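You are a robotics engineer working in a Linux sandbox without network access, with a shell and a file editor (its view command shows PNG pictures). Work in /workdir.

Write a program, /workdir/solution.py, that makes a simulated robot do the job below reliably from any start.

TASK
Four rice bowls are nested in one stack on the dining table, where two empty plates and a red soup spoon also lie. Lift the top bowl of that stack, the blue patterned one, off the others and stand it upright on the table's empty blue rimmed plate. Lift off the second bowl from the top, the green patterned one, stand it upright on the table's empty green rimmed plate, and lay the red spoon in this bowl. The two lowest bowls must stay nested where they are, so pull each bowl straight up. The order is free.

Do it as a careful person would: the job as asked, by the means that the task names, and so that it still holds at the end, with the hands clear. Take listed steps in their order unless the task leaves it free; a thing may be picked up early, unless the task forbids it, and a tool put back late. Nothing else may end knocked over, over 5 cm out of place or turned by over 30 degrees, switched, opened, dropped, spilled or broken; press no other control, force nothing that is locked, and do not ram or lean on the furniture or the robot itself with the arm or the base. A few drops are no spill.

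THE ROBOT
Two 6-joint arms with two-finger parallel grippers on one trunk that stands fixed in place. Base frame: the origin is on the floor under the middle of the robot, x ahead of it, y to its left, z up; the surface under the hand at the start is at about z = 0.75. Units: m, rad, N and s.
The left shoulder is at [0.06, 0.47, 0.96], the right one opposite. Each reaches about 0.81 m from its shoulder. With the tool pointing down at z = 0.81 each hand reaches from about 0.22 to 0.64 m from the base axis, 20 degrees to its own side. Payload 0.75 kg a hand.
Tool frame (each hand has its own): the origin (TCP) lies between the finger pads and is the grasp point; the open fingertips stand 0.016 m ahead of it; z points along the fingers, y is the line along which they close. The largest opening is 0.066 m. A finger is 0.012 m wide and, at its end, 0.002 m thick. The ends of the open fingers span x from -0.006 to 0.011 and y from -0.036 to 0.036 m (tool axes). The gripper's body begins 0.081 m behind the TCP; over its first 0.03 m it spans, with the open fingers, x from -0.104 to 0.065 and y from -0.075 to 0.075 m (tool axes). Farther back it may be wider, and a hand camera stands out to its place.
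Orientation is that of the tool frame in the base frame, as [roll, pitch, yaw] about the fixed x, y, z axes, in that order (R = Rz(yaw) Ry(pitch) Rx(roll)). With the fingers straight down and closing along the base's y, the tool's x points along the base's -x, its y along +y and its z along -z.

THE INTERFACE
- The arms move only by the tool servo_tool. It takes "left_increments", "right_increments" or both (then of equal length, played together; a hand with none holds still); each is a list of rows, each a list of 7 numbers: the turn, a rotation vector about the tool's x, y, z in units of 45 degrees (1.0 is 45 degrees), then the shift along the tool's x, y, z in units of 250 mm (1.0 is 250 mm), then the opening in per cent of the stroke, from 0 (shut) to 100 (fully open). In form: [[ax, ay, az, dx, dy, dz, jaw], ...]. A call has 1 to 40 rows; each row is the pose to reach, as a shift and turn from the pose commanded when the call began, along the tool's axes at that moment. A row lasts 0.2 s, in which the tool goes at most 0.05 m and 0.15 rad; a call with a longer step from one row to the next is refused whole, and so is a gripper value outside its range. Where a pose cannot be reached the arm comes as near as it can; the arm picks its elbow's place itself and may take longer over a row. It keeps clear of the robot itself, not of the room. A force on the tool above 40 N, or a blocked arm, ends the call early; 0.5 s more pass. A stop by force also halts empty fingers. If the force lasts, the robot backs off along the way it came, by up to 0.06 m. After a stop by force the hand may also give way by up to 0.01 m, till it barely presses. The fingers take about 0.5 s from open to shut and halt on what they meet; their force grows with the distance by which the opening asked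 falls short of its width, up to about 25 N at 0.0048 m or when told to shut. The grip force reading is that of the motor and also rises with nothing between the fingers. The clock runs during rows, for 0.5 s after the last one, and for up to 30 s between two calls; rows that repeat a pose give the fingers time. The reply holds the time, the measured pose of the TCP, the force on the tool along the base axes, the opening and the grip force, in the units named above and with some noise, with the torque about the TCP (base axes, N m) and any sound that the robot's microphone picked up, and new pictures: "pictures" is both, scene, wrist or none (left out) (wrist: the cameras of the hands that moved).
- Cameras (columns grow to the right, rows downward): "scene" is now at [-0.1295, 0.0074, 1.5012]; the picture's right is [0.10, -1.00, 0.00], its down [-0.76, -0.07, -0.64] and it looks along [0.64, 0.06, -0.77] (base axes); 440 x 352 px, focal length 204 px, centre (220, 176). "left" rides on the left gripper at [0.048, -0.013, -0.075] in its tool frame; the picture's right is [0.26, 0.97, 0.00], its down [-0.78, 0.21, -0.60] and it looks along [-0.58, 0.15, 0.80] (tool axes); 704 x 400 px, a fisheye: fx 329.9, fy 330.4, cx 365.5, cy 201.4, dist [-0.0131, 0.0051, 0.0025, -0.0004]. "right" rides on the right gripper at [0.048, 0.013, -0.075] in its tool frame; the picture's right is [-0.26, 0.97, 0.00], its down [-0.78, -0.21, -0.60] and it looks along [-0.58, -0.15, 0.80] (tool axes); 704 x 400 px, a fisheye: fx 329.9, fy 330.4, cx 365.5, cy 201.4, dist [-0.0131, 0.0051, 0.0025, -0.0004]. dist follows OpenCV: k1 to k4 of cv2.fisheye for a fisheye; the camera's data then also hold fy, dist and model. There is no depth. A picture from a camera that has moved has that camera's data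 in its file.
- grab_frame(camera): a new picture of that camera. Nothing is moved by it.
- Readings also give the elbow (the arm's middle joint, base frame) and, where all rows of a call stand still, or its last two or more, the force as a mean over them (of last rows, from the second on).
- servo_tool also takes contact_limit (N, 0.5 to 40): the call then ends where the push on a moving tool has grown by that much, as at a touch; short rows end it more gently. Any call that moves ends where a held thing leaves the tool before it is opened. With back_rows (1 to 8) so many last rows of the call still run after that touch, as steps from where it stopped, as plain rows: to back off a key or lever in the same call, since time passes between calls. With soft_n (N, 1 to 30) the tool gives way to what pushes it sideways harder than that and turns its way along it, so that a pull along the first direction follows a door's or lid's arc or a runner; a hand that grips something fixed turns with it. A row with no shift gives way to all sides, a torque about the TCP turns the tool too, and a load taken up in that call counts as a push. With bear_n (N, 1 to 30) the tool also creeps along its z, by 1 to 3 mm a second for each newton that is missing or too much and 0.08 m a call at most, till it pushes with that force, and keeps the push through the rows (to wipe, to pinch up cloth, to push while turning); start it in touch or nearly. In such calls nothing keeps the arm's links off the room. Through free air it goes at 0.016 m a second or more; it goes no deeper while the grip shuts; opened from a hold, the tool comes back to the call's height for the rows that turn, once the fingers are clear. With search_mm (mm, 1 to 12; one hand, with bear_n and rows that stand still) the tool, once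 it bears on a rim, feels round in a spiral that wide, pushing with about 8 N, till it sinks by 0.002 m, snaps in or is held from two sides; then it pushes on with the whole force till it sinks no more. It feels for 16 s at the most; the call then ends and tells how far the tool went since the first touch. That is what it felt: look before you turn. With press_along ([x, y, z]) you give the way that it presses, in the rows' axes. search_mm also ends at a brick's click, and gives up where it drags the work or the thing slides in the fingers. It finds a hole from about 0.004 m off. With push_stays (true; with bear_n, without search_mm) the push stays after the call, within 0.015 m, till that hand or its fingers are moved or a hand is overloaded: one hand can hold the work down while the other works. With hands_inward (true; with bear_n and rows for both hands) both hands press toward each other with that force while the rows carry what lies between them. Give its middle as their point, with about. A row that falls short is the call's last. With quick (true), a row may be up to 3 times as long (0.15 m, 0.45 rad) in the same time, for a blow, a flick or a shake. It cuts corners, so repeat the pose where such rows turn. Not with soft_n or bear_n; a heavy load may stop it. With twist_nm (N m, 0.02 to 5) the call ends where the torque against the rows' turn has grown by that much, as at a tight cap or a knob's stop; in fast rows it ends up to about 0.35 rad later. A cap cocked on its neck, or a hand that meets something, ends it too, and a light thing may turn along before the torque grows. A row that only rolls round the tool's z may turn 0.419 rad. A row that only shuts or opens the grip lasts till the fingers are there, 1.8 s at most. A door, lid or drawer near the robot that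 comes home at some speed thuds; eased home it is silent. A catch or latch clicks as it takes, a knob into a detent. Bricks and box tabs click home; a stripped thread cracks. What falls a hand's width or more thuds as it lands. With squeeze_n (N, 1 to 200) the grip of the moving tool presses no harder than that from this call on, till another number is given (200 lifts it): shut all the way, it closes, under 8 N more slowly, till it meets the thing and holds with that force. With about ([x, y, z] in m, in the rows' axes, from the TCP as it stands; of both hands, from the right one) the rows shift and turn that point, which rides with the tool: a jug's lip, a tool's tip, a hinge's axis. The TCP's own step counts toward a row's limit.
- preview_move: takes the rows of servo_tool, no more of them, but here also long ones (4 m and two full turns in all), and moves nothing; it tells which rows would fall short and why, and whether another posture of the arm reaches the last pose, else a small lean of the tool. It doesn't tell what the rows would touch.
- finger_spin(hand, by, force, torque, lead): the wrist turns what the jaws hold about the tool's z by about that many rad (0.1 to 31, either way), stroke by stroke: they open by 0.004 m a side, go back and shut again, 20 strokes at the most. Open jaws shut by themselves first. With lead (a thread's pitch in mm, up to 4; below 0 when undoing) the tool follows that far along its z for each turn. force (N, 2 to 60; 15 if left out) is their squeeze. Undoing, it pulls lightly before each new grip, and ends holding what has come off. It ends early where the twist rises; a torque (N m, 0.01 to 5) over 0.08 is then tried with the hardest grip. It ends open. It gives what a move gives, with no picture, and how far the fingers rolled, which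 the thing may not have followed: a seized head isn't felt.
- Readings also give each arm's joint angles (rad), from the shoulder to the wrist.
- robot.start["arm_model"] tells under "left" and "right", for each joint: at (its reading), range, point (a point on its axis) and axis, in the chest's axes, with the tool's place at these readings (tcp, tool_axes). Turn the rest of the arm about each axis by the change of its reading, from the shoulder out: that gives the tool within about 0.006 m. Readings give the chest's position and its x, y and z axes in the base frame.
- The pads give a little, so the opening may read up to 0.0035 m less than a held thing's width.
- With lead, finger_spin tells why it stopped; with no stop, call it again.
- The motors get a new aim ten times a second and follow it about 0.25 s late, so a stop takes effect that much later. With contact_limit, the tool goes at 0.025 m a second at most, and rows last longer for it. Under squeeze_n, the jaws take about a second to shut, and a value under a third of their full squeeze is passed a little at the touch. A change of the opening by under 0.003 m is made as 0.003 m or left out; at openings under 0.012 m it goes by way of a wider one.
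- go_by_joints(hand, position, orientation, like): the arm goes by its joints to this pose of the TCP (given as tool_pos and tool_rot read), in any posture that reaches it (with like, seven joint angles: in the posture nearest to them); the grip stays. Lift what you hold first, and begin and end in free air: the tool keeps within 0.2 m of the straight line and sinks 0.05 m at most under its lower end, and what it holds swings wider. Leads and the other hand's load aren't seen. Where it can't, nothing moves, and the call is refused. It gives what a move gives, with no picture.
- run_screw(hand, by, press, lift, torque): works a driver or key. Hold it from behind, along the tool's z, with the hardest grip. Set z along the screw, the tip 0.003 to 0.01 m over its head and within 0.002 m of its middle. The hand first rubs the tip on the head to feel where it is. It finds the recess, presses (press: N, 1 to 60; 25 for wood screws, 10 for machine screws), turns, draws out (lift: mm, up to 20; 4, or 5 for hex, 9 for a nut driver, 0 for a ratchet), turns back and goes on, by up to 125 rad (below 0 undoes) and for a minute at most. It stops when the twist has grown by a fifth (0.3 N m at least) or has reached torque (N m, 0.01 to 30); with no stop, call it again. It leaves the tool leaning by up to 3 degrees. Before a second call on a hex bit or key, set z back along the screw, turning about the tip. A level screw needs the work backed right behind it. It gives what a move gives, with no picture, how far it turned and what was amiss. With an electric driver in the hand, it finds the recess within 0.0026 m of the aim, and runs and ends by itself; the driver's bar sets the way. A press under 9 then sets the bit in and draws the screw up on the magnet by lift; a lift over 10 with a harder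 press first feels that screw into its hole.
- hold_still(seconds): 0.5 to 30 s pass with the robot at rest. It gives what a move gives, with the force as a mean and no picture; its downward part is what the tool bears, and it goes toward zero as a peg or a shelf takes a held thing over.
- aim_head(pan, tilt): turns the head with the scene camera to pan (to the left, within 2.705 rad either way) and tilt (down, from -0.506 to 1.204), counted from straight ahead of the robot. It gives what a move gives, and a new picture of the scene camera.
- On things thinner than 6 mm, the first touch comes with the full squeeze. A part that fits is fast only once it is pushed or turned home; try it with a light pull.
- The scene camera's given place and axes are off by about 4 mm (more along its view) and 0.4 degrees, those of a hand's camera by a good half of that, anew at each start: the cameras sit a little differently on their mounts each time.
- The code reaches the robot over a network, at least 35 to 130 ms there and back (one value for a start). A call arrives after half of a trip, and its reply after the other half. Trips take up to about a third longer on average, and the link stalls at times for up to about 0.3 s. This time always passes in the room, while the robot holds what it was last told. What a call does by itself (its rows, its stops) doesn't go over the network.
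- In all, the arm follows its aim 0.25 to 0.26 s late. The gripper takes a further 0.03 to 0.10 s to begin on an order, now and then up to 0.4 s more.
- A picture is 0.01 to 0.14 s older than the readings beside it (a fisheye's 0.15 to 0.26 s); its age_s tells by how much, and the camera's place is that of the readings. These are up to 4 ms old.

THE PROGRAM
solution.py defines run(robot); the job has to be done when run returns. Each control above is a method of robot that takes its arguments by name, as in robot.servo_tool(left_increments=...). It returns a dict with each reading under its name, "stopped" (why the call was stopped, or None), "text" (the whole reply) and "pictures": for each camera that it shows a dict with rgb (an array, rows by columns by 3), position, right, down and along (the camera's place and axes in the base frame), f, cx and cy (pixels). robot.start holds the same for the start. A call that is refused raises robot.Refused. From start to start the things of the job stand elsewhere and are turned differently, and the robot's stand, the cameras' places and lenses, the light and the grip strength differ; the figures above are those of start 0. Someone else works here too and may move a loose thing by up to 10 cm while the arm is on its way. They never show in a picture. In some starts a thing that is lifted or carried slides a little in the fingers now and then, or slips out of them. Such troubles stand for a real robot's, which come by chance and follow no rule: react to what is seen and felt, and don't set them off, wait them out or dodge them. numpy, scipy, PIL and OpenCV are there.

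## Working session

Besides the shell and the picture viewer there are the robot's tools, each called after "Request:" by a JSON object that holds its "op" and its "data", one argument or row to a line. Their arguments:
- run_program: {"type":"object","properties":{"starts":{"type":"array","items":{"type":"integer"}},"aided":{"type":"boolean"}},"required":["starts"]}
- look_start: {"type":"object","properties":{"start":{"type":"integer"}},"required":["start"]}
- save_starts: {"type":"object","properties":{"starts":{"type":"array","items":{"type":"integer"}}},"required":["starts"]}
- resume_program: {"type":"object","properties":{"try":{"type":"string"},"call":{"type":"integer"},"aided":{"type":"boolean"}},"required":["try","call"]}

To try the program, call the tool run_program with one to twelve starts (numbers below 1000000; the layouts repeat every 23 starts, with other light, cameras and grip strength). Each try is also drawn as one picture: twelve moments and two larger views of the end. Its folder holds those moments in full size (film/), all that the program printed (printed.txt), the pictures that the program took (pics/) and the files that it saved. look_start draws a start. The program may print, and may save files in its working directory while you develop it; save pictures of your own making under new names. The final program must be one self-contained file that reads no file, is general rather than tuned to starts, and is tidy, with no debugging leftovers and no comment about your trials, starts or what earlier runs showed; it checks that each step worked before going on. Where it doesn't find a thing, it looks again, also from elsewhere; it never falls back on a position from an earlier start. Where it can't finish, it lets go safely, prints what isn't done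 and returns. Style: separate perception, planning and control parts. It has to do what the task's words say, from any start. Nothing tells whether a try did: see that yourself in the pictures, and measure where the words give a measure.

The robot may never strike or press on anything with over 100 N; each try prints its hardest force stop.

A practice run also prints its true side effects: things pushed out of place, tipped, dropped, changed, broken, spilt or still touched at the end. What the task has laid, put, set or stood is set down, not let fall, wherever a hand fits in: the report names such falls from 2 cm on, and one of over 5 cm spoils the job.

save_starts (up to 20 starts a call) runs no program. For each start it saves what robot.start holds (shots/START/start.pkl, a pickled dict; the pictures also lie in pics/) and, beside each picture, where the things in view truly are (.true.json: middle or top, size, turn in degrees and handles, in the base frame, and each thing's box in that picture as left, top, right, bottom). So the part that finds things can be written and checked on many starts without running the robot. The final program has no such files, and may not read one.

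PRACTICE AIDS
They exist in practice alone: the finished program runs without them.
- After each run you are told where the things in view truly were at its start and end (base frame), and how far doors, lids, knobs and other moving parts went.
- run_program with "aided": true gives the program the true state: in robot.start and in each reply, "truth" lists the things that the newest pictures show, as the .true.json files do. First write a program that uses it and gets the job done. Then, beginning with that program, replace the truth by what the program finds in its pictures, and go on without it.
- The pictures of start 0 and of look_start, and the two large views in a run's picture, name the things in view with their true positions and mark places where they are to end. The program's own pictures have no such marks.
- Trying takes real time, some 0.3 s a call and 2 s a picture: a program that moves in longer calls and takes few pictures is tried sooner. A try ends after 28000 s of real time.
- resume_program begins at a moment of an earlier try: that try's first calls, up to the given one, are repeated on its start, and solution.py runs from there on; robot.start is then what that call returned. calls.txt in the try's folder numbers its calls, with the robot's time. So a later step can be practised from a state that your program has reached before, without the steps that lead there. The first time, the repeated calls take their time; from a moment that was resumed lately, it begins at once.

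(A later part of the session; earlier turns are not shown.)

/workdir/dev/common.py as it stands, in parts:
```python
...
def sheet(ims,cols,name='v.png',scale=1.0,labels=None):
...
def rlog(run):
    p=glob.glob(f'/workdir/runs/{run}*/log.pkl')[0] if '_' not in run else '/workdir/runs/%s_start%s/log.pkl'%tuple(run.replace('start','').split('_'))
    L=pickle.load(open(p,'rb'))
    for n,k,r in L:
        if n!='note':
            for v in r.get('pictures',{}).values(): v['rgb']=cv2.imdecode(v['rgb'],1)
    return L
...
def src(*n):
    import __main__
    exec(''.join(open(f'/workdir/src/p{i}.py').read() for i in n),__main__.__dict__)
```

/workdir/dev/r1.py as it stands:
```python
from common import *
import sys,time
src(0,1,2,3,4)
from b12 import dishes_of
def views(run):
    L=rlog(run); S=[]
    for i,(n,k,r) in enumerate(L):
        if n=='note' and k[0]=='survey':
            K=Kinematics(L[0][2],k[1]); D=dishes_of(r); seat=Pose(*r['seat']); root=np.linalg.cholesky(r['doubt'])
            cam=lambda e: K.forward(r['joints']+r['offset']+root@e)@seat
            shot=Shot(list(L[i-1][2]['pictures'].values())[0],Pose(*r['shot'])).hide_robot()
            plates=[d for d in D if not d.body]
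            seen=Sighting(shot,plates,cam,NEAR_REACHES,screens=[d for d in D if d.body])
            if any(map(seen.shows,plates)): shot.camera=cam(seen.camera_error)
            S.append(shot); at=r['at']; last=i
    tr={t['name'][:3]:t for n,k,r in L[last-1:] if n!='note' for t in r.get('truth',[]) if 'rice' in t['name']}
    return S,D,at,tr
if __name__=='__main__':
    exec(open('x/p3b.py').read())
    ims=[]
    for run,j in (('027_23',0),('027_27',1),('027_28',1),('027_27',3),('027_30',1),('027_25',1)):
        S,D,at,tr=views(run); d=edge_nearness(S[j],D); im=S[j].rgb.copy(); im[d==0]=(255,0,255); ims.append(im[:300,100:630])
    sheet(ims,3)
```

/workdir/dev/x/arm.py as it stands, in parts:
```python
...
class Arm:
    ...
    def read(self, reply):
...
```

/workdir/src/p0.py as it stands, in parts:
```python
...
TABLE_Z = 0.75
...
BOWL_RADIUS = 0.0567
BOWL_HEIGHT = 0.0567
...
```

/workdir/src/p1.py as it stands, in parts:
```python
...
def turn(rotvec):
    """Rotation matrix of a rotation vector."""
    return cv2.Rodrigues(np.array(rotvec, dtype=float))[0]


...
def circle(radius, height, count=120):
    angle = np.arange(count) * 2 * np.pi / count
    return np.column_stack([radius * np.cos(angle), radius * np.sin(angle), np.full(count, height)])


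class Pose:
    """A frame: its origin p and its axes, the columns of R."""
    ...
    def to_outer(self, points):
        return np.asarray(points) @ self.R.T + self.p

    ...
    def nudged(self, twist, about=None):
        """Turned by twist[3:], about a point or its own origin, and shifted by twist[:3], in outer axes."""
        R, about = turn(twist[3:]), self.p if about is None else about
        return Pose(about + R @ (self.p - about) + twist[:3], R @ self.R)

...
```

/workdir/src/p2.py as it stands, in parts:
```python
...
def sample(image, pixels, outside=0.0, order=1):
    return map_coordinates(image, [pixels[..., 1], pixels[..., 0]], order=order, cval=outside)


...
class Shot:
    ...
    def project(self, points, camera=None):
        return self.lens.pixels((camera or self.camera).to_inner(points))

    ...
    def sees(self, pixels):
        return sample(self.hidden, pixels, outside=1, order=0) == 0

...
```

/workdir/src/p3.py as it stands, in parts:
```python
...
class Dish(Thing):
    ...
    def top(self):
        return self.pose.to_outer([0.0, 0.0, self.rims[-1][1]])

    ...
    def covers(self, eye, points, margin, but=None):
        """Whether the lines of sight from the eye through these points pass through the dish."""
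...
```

View /workdir/dev/v.png

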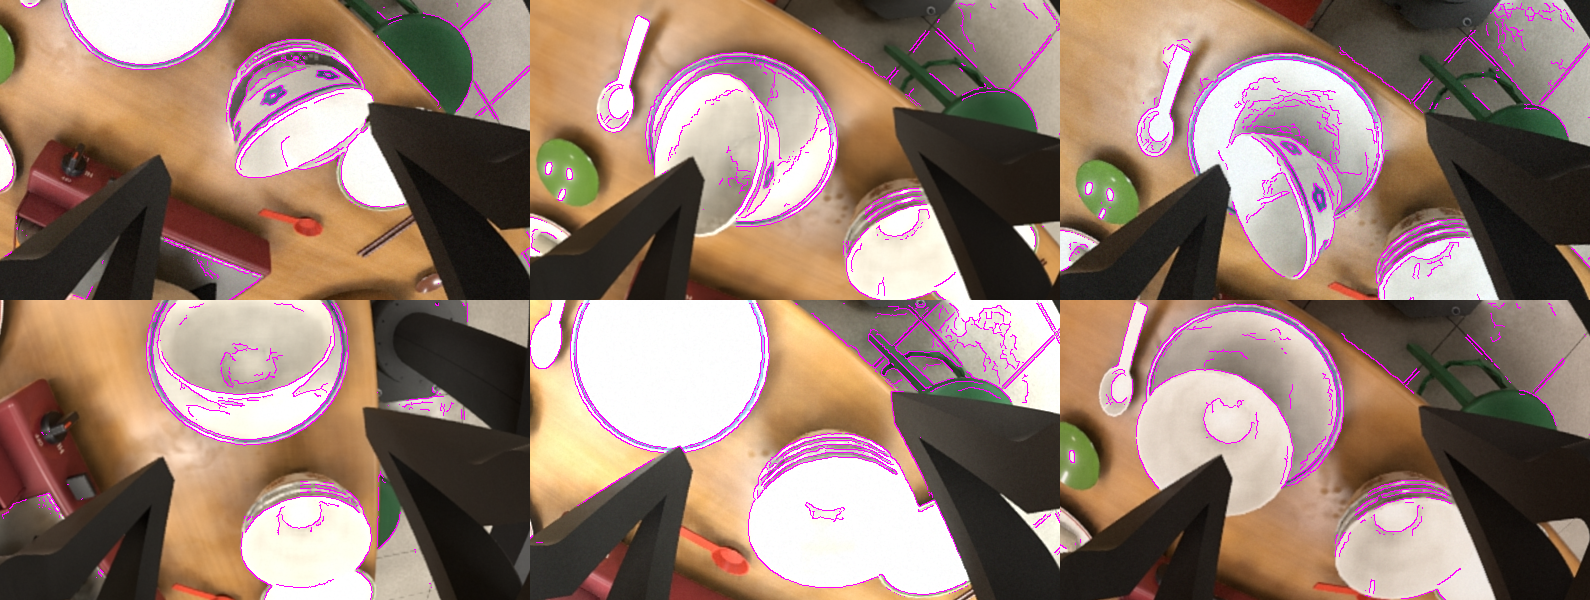

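```bash
cd /workdir/dev && export OMP_NUM_THREADS=1 && cat > x/p3b.py <<'EOF'


# ======================================================================================
# Perception: a bowl that has fallen
# ======================================================================================

def edge_distances(shot):
    """How far each pixel is from an edge of white china, and whether it shows china at all."""
    light = cv2.GaussianBlur(shot.rgb[..., 2], (0, 0), 1.2)
    china = cv2.morphologyEx((shot.paleness > -30).astype(np.uint8), cv2.MORPH_OPEN, np.ones((5, 5)))
    edges = (cv2.Canny(light, 12, 28, L2gradient=True) > 0) & (cv2.dilate(china, np.ones((5, 5))) > 0)
    return cv2.distanceTransform((~edges | (shot.hidden > 0)).astype(np.uint8), cv2.DIST_L2, 3)


def rim_candidates(evidence, near, count):
    """Poses of the rim-sized rings near this place, at any tilt, that gather the most evidence."""
    cell, pad, half = 0.004, 15, np.array([40, 40, 11])
    middle = np.array([near[0], near[1], TABLE_Z + 0.07])
    steps = [np.arange(-n - pad, n + pad + 1) for n in half]
    grid = middle + cell * np.stack(np.meshgrid(*steps, indexing="ij"), axis=-1)
    votes = (40 * evidence(grid, 3.0)).astype(np.int16)
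    lean = np.arange(-10, 11) * 0.13
    tilts = [turn([a, b, 0.0]) for a in lean for b in lean if np.hypot(a, b) < 1.31]
    scores = np.zeros((len(tilts), *(2 * half + 1)), np.int16)
    for score, R in zip(scores, tilts):
        for i, j, k in np.round(circle(BOWL_RADIUS, 0.0, 48) @ R.T / cell).astype(int) + pad:
            score += votes[i:, j:, k:][:score.shape[0], :score.shape[1], :score.shape[2]]
    best, tilt = scores.max(axis=0), scores.argmax(axis=0)
    peaks = np.argwhere(best == maximum_filter(best, (5, 5, 3)))
    peaks = peaks[np.argsort(-best[tuple(peaks.T)])[:count]]
    return [Pose(middle + cell * (peak - half), tilts[tilt[tuple(peak)]]) for peak in peaks]


def find_rims(shots, near):
    distances = [edge_distances(shot) for shot in shots]

    def evidence(points, blur):
        return sum(np.exp(-0.5 * (sample(distance, shot.project(points), outside=99.0) / blur) ** 2)
                   for shot, distance in zip(shots, distances))

    ring, scale = circle(BOWL_RADIUS, 0.0, 90), np.array([0.003, 0.003, 0.003, 0.05, 0.05])
    found = []
    for pose in rim_candidates(evidence, near, 10):
        for blur in (3.0, 1.5):
            fit = minimize(lambda x: -evidence(pose.nudged(np.append(x * scale, 0.0)).to_outer(ring), blur).mean(),
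                           np.zeros(5), method="BFGS", options={"eps": 0.03, "maxiter": 12})
            pose = pose.nudged(np.append(fit.x * scale, 0.0))
        found.append((-fit.fun / len(shots), pose))
    return sorted(found, key=lambda f: -f[0])
EOF
cat > r2.py <<'EOF'
from r1 import *
src(0,1,2,3,4)
import r1; r1.__dict__.update({k:v for k,v in globals().items() if not k.startswith('__')})
from scipy.ndimage import maximum_filter
exec(open('x/p3b.py').read())
for run in sys.argv[1:]:
    S,D,at,tr=views(run); t0=time.time()
    F=find_rims(S[:4],at)
    print(run,len(S),'%.1fs'%(time.time()-t0),{k:(np.round(np.array(t['centre'])*1e3).astype(int).tolist(),t.get('tilt')) for k,t in tr.items()} if 0 else '')
    for d in D:
        if d.body: print('   known',d.top*1e3)
    for k,t in tr.items(): print('   true',k,np.array(t['centre'])*1e3,t.get('tilt'))
    for s,p in F[:6]: print('   %.2f'%s,'rim',p.p*1e3,'mid',(p.p-p.R[:,2]*BOWL_HEIGHT/2)*1e3,'tilt %.0f'%np.degrees(np.arccos(p.R[2,2])))
EOF
sed -n 1,5p r1.py; python3 - <<'EOF'
import sys; sys.path.insert(0,'/workdir/dev')
from common import *
L=rlog('027_23')
for n,k,r in L[-6:]:
    if n!='note': print(n,[ (t['name'],t['centre'],t.get('tilt')) for t in r.get('truth',[]) if 'bowl' in t['name']])
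EOF
python3 r2.py 027_23 027_27 027_30
```

```text
from common import *
import sys,time
src(0,1,2,3,4)
from b12 import dishes_of
def views(run):
servo_tool [('blue flower rice bowl', [0.417, -0.004, 0.833], 37), ('green flower rice bowl', [0.419, 0.008, 0.789], 0), ('red blessing rice bowl', [0.419, 0.008, 0.8], 0), ('brown blessing rice bowl', [0.419, 0.008, 0.779], 0)]
grab_frame [('blue flower rice bowl', [0.417, -0.004, 0.833], 37), ('green flower rice bowl', [0.419, 0.008, 0.789], 0), ('red blessing rice bowl', [0.419, 0.008, 0.8], 0), ('brown blessing rice bowl', [0.419, 0.008, 0.779], 0)]
servo_tool [('blue flower rice bowl', [0.417, -0.004, 0.833], 37), ('green flower rice bowl', [0.419, 0.008, 0.789], 0), ('red blessing rice bowl', [0.419, 0.008, 0.8], 0), ('brown blessing rice bowl', [0.419, 0.008, 0.779], 0)]
servo_tool [('blue flower rice bowl', [0.417, -0.004, 0.833], 37), ('green flower rice bowl', [0.419, 0.008, 0.789], 0), ('red blessing rice bowl', [0.419, 0.008, 0.8], 0), ('brown blessing rice bowl', [0.419, 0.008, 0.779], 0)]
aim_head [('blue flower rice bowl', [0.417, -0.004, 0.833], 37), ('green flower rice bowl', [0.419, 0.008, 0.789], 0), ('red blessing rice bowl', [0.419, 0.008, 0.8], 0), ('brown blessing rice bowl', [0.419, 0.008, 0.779], 0)]
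027_23 6 1.8s 
   known [420.2  13.9 827.9]
   true blu [417.  -4. 833.] 37
   true gre [419.   8. 789.] 0
   true red [419.   8. 800.] 0
   true bro [419.   8. 779.] 0
   0.71 rim [416.5  12.7 859.7] mid [413.8  -3.4 836.5] tilt 35
   0.64 rim [410.9   8.3 784.5] mid [391.9 -10.7 775.3] tilt 71
   0.64 rim [415.4   8.5 827.7] mid [419.    9.5 799.6] tilt 7
   0.64 rim [407.6   0.  808.3] mid [390.4 -19.8 797.4] tilt 68
   0.63 rim [408.7   2.  803.9] mid [391.7 -18.3 793.7] tilt 69
   0.62 rim [407.9   3.  796.8] mid [388.6 -16.2 788.7] tilt 74
027_27 6 1.6s 
   known [417.5  16.9 827.9]
   true blu [ 436. -155.  791.] 50
   true gre [419.  10. 789.] 0
   true red [419.   9. 800.] 0
   true bro [419.  10. 779.] 0
   0.67 rim [415.   12.2 831.1] mid [415.1  11.5 802.7] tilt 1
   0.58 rim [435.2 -99.9 791.6] mid [ 435.6 -120.5  772.1] tilt 47
   0.58 rim [436.1 -97.4 785.6] mid [ 436.5 -118.3  766.4] tilt 47
   0.57 rim [ 448.5 -102.2  787.7] mid [ 443.3 -120.2  766.4] tilt 41
   0.55 rim [418.1 -43.7 788.2] mid [401.3 -64.6 779.1] tilt 71
   0.55 rim [ 448.  -102.9  795.9] mid [ 443.  -122.5  776. ] tilt 46
027_30 6 1.7s 
   known [421.    5.3 827.9]
   true blu [418.   7. 810.] 0
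   true gre [418.   7. 789.] 0
   true red [418.   7. 800.] 0
   true bro [418.   7. 779.] 0
   0.70 rim [417.6   1.1 840.2] mid [417.5   1.4 811.8] tilt 1
   0.65 rim [416.6  -0.  835.5] mid [419.9   2.  807.4] tilt 8
   0.60 rim [414.8 -54.3 775.4] mid [393.9 -71.9 767.8] tilt 74
   0.59 rim [413.2 -56.7 784.3] mid [392.7 -74.3 775.9] tilt 73
   0.58 rim [413.6 -61.6 793.4] mid [393.3 -79.2 784.4] tilt 72
   0.57 rim [407.  -59.4 805.3] mid [386.5 -77.  796.9] tilt 73
```

```bash
cd /workdir/dev && export OMP_NUM_THREADS=1 && cat > x/p3b.py <<'EOF'


# ======================================================================================
# Perception: a bowl that has fallen
# ======================================================================================

def rim_signs(shot, blur):
    """Per pixel: how near it is to an edge of white china, and whether it is china or hidden at all."""
    light = cv2.GaussianBlur(shot.rgb[..., 2], (0, 0), 1.2)
    china = cv2.morphologyEx((shot.paleness > -30).astype(np.uint8), cv2.MORPH_OPEN, np.ones((5, 5)))
    china = cv2.dilate(china, np.ones((5, 5))) > 0
    edges = (cv2.Canny(light, 12, 28, L2gradient=True) > 0) & china & (shot.hidden == 0)
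    nearness = np.exp(-0.5 * (cv2.distanceTransform(1 - edges.astype(np.uint8), cv2.DIST_L2, 3) / blur) ** 2)
    return nearness, np.maximum(nearness, ~china & (shot.hidden == 0))


def in_all(shots, images, points):
    return sum(sample(image, shot.project(points)) for shot, image in zip(shots, images)) / len(shots)


RIM, MOUTH = circle(BOWL_RADIUS, 0.0, 48), circle(0.8 * BOWL_RADIUS, 0.0, 48)


def rim_candidates(shots, near, count):
    """Poses of the rim-sized rings near this place, at any tilt, that gather the most evidence."""
    cell, pad, half = 0.004, 15, np.array([40, 40, 11])
    middle = np.array([near[0], near[1], TABLE_Z + 0.07])
    steps = [np.arange(-n - pad, n + pad + 1) for n in half]
    grid = middle + cell * np.stack(np.meshgrid(*steps, indexing="ij"), axis=-1)
    edges, flaws = ((100 * in_all(shots, images, grid)).astype(np.int16) for images in zip(*(rim_signs(shot, 3.0) for shot in shots)))
    lean = np.arange(-10, 11) * 0.13
    tilts = [turn([a, b, 0.0]) for a in lean for b in lean if np.hypot(a, b) < 1.2]
    scores = np.zeros((len(tilts), *(2 * half + 1)), np.int16)
    for score, R in zip(scores, tilts):
        for ring, votes in ((RIM, edges), (MOUTH, -flaws)):
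            for i, j, k in np.round(ring @ R.T / cell).astype(int) + pad:
                score += votes[i:, j:, k:][:score.shape[0], :score.shape[1], :score.shape[2]]
    best, tilt = scores.max(axis=0), scores.argmax(axis=0)
    peaks = np.argwhere(best == maximum_filter(best, (5, 5, 3)))
    peaks = peaks[np.argsort(-best[tuple(peaks.T)])[:count]]
    return [Pose(middle + cell * (peak - half), tilts[tilt[tuple(peak)]]) for peak in peaks]


def find_rims(shots, near):
    scale = np.array([0.003, 0.003, 0.003, 0.05, 0.05])
    found = []
    signs = [list(zip(*(rim_signs(shot, blur) for shot in shots))) for blur in (3.0, 1.8)]
    for pose in rim_candidates(shots, near, 10):
        for edges, flaws in signs:
            def cost(x):
                p = pose.nudged(np.append(x * scale, 0.0))
                return in_all(shots, flaws, p.to_outer(MOUTH)).mean() - in_all(shots, edges, p.to_outer(RIM)).mean()
            fit = minimize(cost, np.zeros(5), method="BFGS", options={"eps": 0.03, "maxiter": 12})
            pose = pose.nudged(np.append(fit.x * scale, 0.0))
        found.append((-fit.fun, pose))
    return sorted(found, key=lambda f: -f[0])
EOF
cat > r2.py <<'EOF'
from r1 import *
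import r1; r1.__dict__.update({k:v for k,v in globals().items() if not k.startswith('__')})
from scipy.ndimage import maximum_filter
exec(open('x/p3b.py').read())
for run in sys.argv[1:]:
    S,D,at,tr=views(run); t0=time.time()
    F=find_rims(S[:4],at)
    print(run,len(S),'%.1fs'%(time.time()-t0),'known',[d.top*1e3 for d in D if d.body])
    k='red' if run in('027_31','027_32','027_33','027_34') else 'blu'
    if k in tr: print('   true',k,np.array(tr[k]['centre'])*1e3,tr[k].get('tilt'))
    for s,p in F[:4]: print('   %.2f'%s,'rim',p.p*1e3,'mid',(p.p-p.R[:,2]*BOWL_HEIGHT/2)*1e3,'tilt %.0f'%np.degrees(np.arccos(p.R[2,2])))
EOF
python3 r2.py 027_{23,24,25,26,27,28,29,30,31,32,33,34} 024_9
```

```text
027_23 6 2.4s known [array([420.2,  13.9, 827.9])]
   true blu [417.  -4. 833.] 37
   0.52 rim [417.4  14.1 859.6] mid [414.2  -2.8 837.1] tilt 38
   0.49 rim [417.4  16.8 857.2] mid [414.3  -0.3 834.8] tilt 38
   0.35 rim [ 417.7 -129.5  801.4] mid [ 414.3 -141.1  775.7] tilt 25
   0.34 rim [ 382.6 -124.2  809. ] mid [ 397.6 -141.5  792.4] tilt 54
027_24 6 2.5s known [array([471.1,  63.8, 827.9])]
   true blu [465.  46. 833.] 37
   0.39 rim [458.1 -75.6 791.5] mid [461.6 -90.2 767.4] tilt 32
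   0.39 rim [457.2 -75.8 791.3] mid [461.2 -90.3 767.3] tilt 32
   0.39 rim [440.8 -74.1 797.6] mid [453.9 -90.4 778.5] tilt 47
   0.37 rim [491.9 -79.3 780.1] mid [481.2 -89.6 756. ] tilt 32
027_25 6 2.6s known [array([420.7,  17.7, 827.9])]
   true blu [ 432. -158.  784.] 0
   0.16 rim [ 430.6 -151.8  816.3] mid [ 430.4 -151.7  788. ] tilt 0
   0.16 rim [418.   11.3 831.6] mid [418.6  10.6 803.3] tilt 2
   0.14 rim [399.4  55.9 824.1] mid [379.4  73.3 814.1] tilt 69
   0.14 rim [401.2  28.1 810.3] mid [381.3  34.8 791.3] tilt 48
027_26 6 2.6s known [array([372. ,  10. , 827.9])]
   true blu [ 378. -150.  784.] 0
   0.08 rim [219.5 -93.2 820.4] mid [ 213.8 -119.   810.2] tilt 69
   0.08 rim [ 218.4 -106.7  811.6] mid [ 221.3 -132.8  801.1] tilt 68
   0.07 rim [ 217.2 -104.7  804.6] mid [ 220.2 -130.7  793.8] tilt 67
   0.06 rim [ 218.8 -115.5  799.2] mid [ 228.  -139.3  786.9] tilt 64
027_27 6 2.4s known [array([417.5,  16.9, 827.9])]
   true blu [ 436. -155.  791.] 50
   0.62 rim [415.   12.3 830.7] mid [415.3  11.7 802.4] tilt 1
   0.28 rim [ 413.7 -110.9  789.1] mid [ 426.4 -129.3  771.7] tilt 52
   0.28 rim [ 437.  -101.5  781.8] mid [ 437.8 -123.9  764.4] tilt 52
   0.26 rim [426.1  44.9 783.5] mid [425.7  72.9 778.7] tilt 80
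027_28 6 2.5s known [array([419.7,  14.1, 827.9])]
   true blu [ 431. -135.  791.] 50
   0.64 rim [ 439.4 -150.2  809.6] mid [ 429.5 -131.2  791. ] tilt 49
   0.63 rim [416.5  10.4 830.1] mid [416.6   9.7 801.7] tilt 1
   0.31 rim [ 371.5 -134.1  783.4] mid [ 395.2 -145.5  772.9] tilt 68
   0.30 rim [ 381.4 -145.3  804.1] mid [ 398.2 -151.9  782.3] tilt 40
027_29 6 2.4s known [array([419.2,  63.3, 827.9])]
   true blu [ 428. -112.  784.] 0
   0.77 rim [ 427.  -111.1  813.9] mid [ 427.2 -110.7  785.6] tilt 1
   0.56 rim [416.3  57.9 830.7] mid [416.9  57.4 802.4] tilt 2
   0.36 rim [ 452.1 -112.3  769.8] mid [ 476.2 -115.   755.1] tilt 59
   0.33 rim [441.2 -94.6 773.9] mid [456.3 -76.3 758.3] tilt 57
027_30 6 2.6s known [array([421. ,   5.3, 827.9])]
   true blu [418.   7. 810.] 0
   0.70 rim [417.5   1.2 840.3] mid [417.4   1.4 812. ] tilt 0
   0.36 rim [ 421.2 -128.1  788.1] mid [ 418.2 -146.   766.3] tilt 40
   0.35 rim [434.   22.  792.9] mid [437.   44.1 775.4] tilt 52
   0.35 rim [434.5  22.9 791.6] mid [437.7  45.  774.1] tilt 52
027_31 6 2.7s known [array([412.7,   6.9, 817.3]), array([ 434. , -147.1,  812.2])]
   true red [420.  -7. 824.] 37
   0.26 rim [394.7 128.  804.2] mid [394.4 129.7 775.9] tilt 3
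   0.23 rim [393.  112.4 796.3] mid [390.3  85.8 787. ] tilt 71
   0.22 rim [393.8 114.8 787.2] mid [391.3  89.7 774.2] tilt 63
   0.14 rim [407.1  82.  809.6] mid [385.4  91.1 793.7] tilt 56
027_32 6 3.1s known [array([417.9,  56.8, 817.3]), array([ 414.8, -107.4,  812.2])]
   true red [191.  23.  68.] 75
   0.63 rim [414.1  51.6 818.8] mid [414.5  50.9 790.4] tilt 2
   0.58 rim [ 419.  -130.   814.2] mid [ 419.6 -130.5  785.9] tilt 2
   0.39 rim [416.5 -71.6 788.6] mid [413.5 -89.  766.5] tilt 39
   0.37 rim [396.8 -77.6 797.3] mid [403.3 -93.9 775. ] tilt 38
027_33 6 3.0s known [array([416.1,  61.4, 827.9])]
   true red [419.  59. 800.] 0
   0.67 rim [413.   56.4 836.6] mid [415.2  58.8 808.5] tilt 7
   0.66 rim [414.8  60.8 829.3] mid [418.2  64.7 801.4] tilt 11
   0.33 rim [399.5 -70.5 793.4] mid [404.8 -90.1 773.6] tilt 46
   0.33 rim [412.5 -81.3 800.9] mid [408.2 -93.1 775.4] tilt 26
027_34 6 2.9s known [array([374. ,  13.2, 817.3]), array([ 374. , -152.3,  812.2])]
   true red [ 369. -150.  794.] 0
   0.83 rim [ 373.2 -146.3  825.9] mid [ 373.5 -146.9  797.6] tilt 1
   0.51 rim [371.3   9.1 818.9] mid [371.9   8.4 790.6] tilt 2
   0.37 rim [ 331.  -143.1  812.5] mid [ 352.9 -149.   795.5] tilt 53
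   0.37 rim [ 388.4 -117.7  777.2] mid [400.6 -94.5 766.3] tilt 67
024_9 2 2.2s known [array([421.1,  52.7, 827.9])]
   true blu [418.  59. 811.] 1
   0.80 rim [418.8  50.5 839.7] mid [419.1  51.1 811.4] tilt 1
   0.45 rim [463.8  73.5 775.7] mid [480.6  67.2 753.7] tilt 39
   0.40 rim [449.9  65.9 809. ] mid [425.3  53.  803.6] tilt 79
   0.38 rim [456.5  71.4 788.4] mid [467.3  68.3 762.4] tilt 23
```

```bash
cd /workdir/dev && export OMP_NUM_THREADS=1 && cat > r3.py <<'EOF'
from r1 import *
import r1; r1.__dict__.update({k:v for k,v in globals().items() if not k.startswith('__')})
exec(open('x/p3b.py').read())
ims=[]
for run in sys.argv[1:]:
    S,D,at,tr=views(run)
    for s in S[:4]:
        e,f=rim_signs(s,1.0); im=s.rgb.copy(); im[f>.99]=im[f>.99]*0.5; im[e>.9]=(255,0,255)
        for d in D:
            for q in s.project(d.pose.to_outer(circle(*d.rims[-1],30))): cv2.circle(im,tuple(int(v) for v in np.clip(np.round(q),-9e3,9e3)),3,(0,255,0),-1)
        ims.append(im[:,40:690])
sheet(ims,4,scale=0.7)
EOF
python3 r3.py 027_24 027_25 027_26 027_27 027_31
```

```text
(no output)
```

View /workdir/dev/v.png

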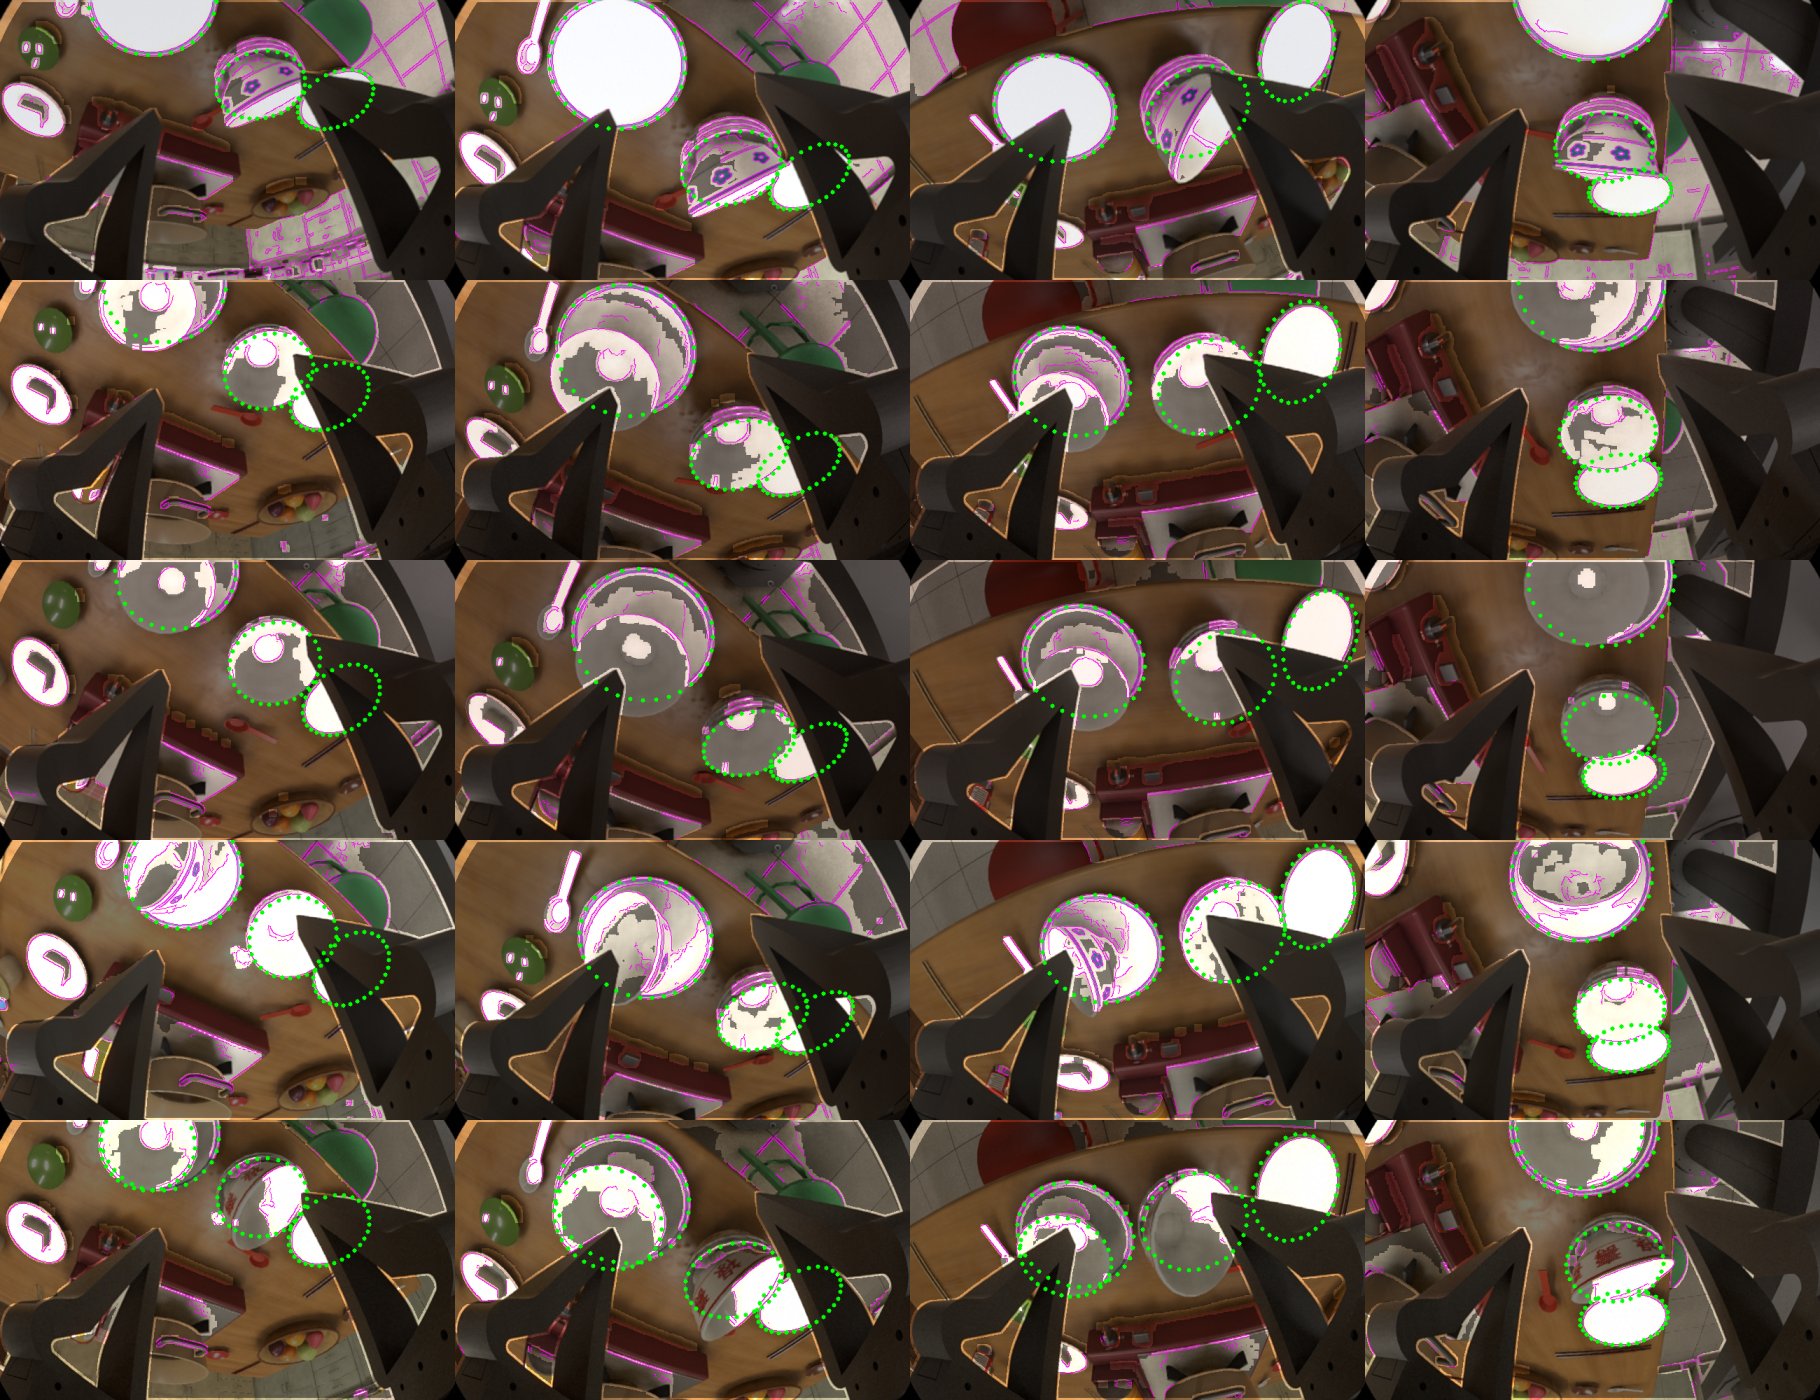

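```bash
cd /workdir/dev && export OMP_NUM_THREADS=1 && python3 - <<'EOF'
from r1 import *
import r1; r1.__dict__.update({k:v for k,v in globals().items() if not k.startswith('__')})
np.set_printoptions(precision=2)
for s in range(23,35):
    S,D,at,tr=views('027_%d'%s)
    sh=S[1]; rgb=cv2.GaussianBlur(sh.rgb,(0,0),1.2).astype(float); ratio=rgb[...,2]/(rgb[...,0]+1)
    st=[d for d in D if d.body][0]; pl=[d for d in D if not d.body]
    w=np.array([[st.top[0]+dx,st.top[1]+dy,.75] for dx in np.arange(-.1,.1,.005) for dy in np.arange(-.1,.1,.005)])
    free=np.ones(len(w),bool)
    for d in D: free&=~d.covers(sh.camera.p,w,.01)
    px=sh.project(w[free]); px=px[sh.sees(px)]
    c=np.vstack([p.pose.to_outer(circle(r,.015,40)) for p in pl for r in (.03,.045,.06)]+[st.top+circle(.04,0,60)]); pc=sh.project(c); pc=pc[sh.sees(pc)]
    print(s,'wood',np.percentile(sample(ratio,px),[5,50,75,90]),'china',np.percentile(sample(ratio,pc),[2,10,50,90]))
EOF
```

```text
23 wood [0.38 0.46 0.62 0.73] china [0.82 0.86 1.   1.  ]
24 wood [0.36 0.46 0.65 0.73] china [0.82 0.84 1.01 1.02]
25 wood [0.33 0.5  0.62 0.68] china [0.81 0.84 0.87 0.93]
26 wood [0.33 0.47 0.63 0.69] china [0.82 0.83 0.86 0.89]
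27 wood [0.36 0.53 0.64 0.72] china [0.8  0.85 0.89 0.98]
28 wood [0.4  0.59 0.71 0.91] china [0.94 0.95 0.99 1.02]
29 wood [0.35 0.53 0.61 0.65] china [0.86 0.87 0.9  0.94]
30 wood [0.42 0.55 0.67 0.81] china [0.99 0.99 1.   1.  ]
31 wood [0.32 0.39 0.58 0.69] china [0.47 0.73 0.88 1.  ]
32 wood [0.37 0.56 0.69 0.74] china [0.93 0.94 0.96 0.98]
33 wood [0.41 0.5  0.6  0.67] china [0.94 0.97 1.02 1.03]
34 wood [0.36 0.49 0.57 0.83] china [0.87 0.88 0.9  0.94]
```

```bash
cd /workdir/dev && export OMP_NUM_THREADS=1 && python3 - <<'EOF'
s=open('x/p3b.py').read()
s=s.replace('(shot.paleness > -30).astype','(shot.rgb[..., 2] > 0.72 * shot.rgb[..., 0]).astype')
s=s.replace('np.array([40, 40, 11])','np.array([40, 40, 8])').replace('TABLE_Z + 0.07])','TABLE_Z + 0.087])')
open('x/p3b.py','w').write(s)
s=open('r2.py').read().replace('S[:4]','S[1:]').replace('F[:4]','F[:3]')
open('r2.py','w').write(s)
EOF
python3 r2.py 027_{23,24,25,26,27,28,29,30,31,32,33,34} | cut -c1-150
```

```text
027_23 6 2.5s known [array([420.2,  13.9, 827.9])]
   true blu [417.  -4. 833.] 37
   0.56 rim [416.7  14.8 859. ] mid [413.7  -2.3 836.6] tilt 38
   0.40 rim [ 404.  -115.4  799.6] mid [ 410.8 -135.7  781. ] tilt 49
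   0.36 rim [ 421.9 -126.8  795.6] mid [ 416.  -136.8  769.8] tilt 24
027_24 6 2.5s known [array([471.1,  63.8, 827.9])]
   true blu [465.  46. 833.] 37
   0.37 rim [440.3 -74.4 797.5] mid [453.9 -90.4 778.4] tilt 48
   0.29 rim [468.5  63.4 838.6] mid [466.8  53.2 812.2] tilt 21
   0.29 rim [469.   61.5 821.3] mid [469.1  60.  793. ] tilt 3
027_25 6 2.9s known [array([420.7,  17.7, 827.9])]
   true blu [ 432. -158.  784.] 0
   0.63 rim [417.3  12.8 831. ] mid [417.5  12.2 802.6] tilt 1
   0.52 rim [ 431.8 -151.8  815.3] mid [ 432.2 -151.9  787. ] tilt 1
   0.28 rim [ 384.3 -144.4  802.2] mid [ 401.2 -148.4  779.8] tilt 38
027_26 6 2.5s known [array([372. ,  10. , 827.9])]
   true blu [ 378. -150.  784.] 0
   0.52 rim [ 379.5 -152.   814.4] mid [ 379.9 -152.7  786.1] tilt 2
   0.45 rim [372.    5.4 821.5] mid [372.2   6.5 793.2] tilt 2
   0.31 rim [ 353.6 -126.   801.6] mid [ 363.3 -145.1  783.1] tilt 49
027_27 6 2.9s known [array([417.5,  16.9, 827.9])]
   true blu [ 436. -155.  791.] 50
   0.52 rim [415.   12.7 831.3] mid [415.1  12.3 802.9] tilt 1
   0.41 rim [ 430.3 -172.3  810.7] mid [ 434.5 -150.6  792.8] tilt 51
   0.31 rim [420.3  22.2 811. ] mid [431.1  21.9 784.8] tilt 22
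027_28 6 2.9s known [array([419.7,  14.1, 827.9])]
   true blu [ 431. -135.  791.] 50
   0.60 rim [416.9  10.8 829.8] mid [417.   10.2 801.4] tilt 1
   0.46 rim [ 439.4 -150.6  808.9] mid [ 429.6 -131.4  790.5] tilt 50
   0.31 rim [ 380.4 -148.   801.7] mid [ 398.5 -151.2  780.2] tilt 41
027_29 6 2.7s known [array([419.2,  63.3, 827.9])]
   true blu [ 428. -112.  784.] 0
   0.72 rim [ 427.4 -111.1  812.4] mid [ 428.  -111.5  784. ] tilt 1
   0.53 rim [416.1  57.7 830.9] mid [416.5  57.1 802.5] tilt 2
   0.36 rim [ 374.2 -103.2  795.6] mid [ 394.4 -105.6  775.8] tilt 46
027_30 6 2.8s known [array([421. ,   5.3, 827.9])]
   true blu [418.   7. 810.] 0
   0.67 rim [416.3  -0.  839.9] mid [416.8   0.8 811.6] tilt 2
   0.63 rim [416.   -0.5 835.7] mid [419.5   0.9 807.6] tilt 8
   0.33 rim [ 397.6 -130.7  797.2] mid [ 408.5 -145.7  775.8] tilt 41
027_31 6 2.8s known [array([412.7,   6.9, 817.3]), array([ 434. , -147.1,  812.2])]
   true red [420.  -7. 824.] 37
   0.52 rim [ 430.6 -147.9  813.9] mid [ 431.2 -148.4  785.6] tilt 1
   0.52 rim [403.2   5.2 847.5] mid [410.8 -10.2 825. ] tilt 37
   0.33 rim [393.  136.5 798.4] mid [394.5 139.  770.2] tilt 6
027_32 6 2.9s known [array([417.9,  56.8, 817.3]), array([ 414.8, -107.4,  812.2])]
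   true red [191.  23.  68.] 75
   0.60 rim [414.   51.5 819. ] mid [414.1  50.8 790.6] tilt 1
   0.53 rim [ 419.4 -130.3  813.6] mid [ 420.1 -130.9  785.3] tilt 2
   0.39 rim [411.5 -73.  791.5] mid [412.2 -90.  768.8] tilt 37
027_33 6 2.8s known [array([416.1,  61.4, 827.9])]
   true red [419.  59. 800.] 0
   0.64 rim [411.4  57.2 839. ] mid [413.3  58.2 810.7] tilt 4
   0.41 rim [424.4  69.1 806.7] mid [440.9  69.6 783.6] tilt 35
   0.34 rim [383.2 186.4 809.9] mid [390.3 182.7 782.7] tilt 16
027_34 6 2.8s known [array([374. ,  13.2, 817.3]), array([ 374. , -152.3,  812.2])]
   true red [ 369. -150.  794.] 0
   0.83 rim [ 373.7 -146.2  825.3] mid [ 373.8 -146.5  797. ] tilt 1
   0.48 rim [371.2   9.  819.1] mid [371.7   8.2 790.7] tilt 2
   0.36 rim [ 343.  -174.4  809.6] mid [ 358.9 -161.5  790. ] tilt 46
```

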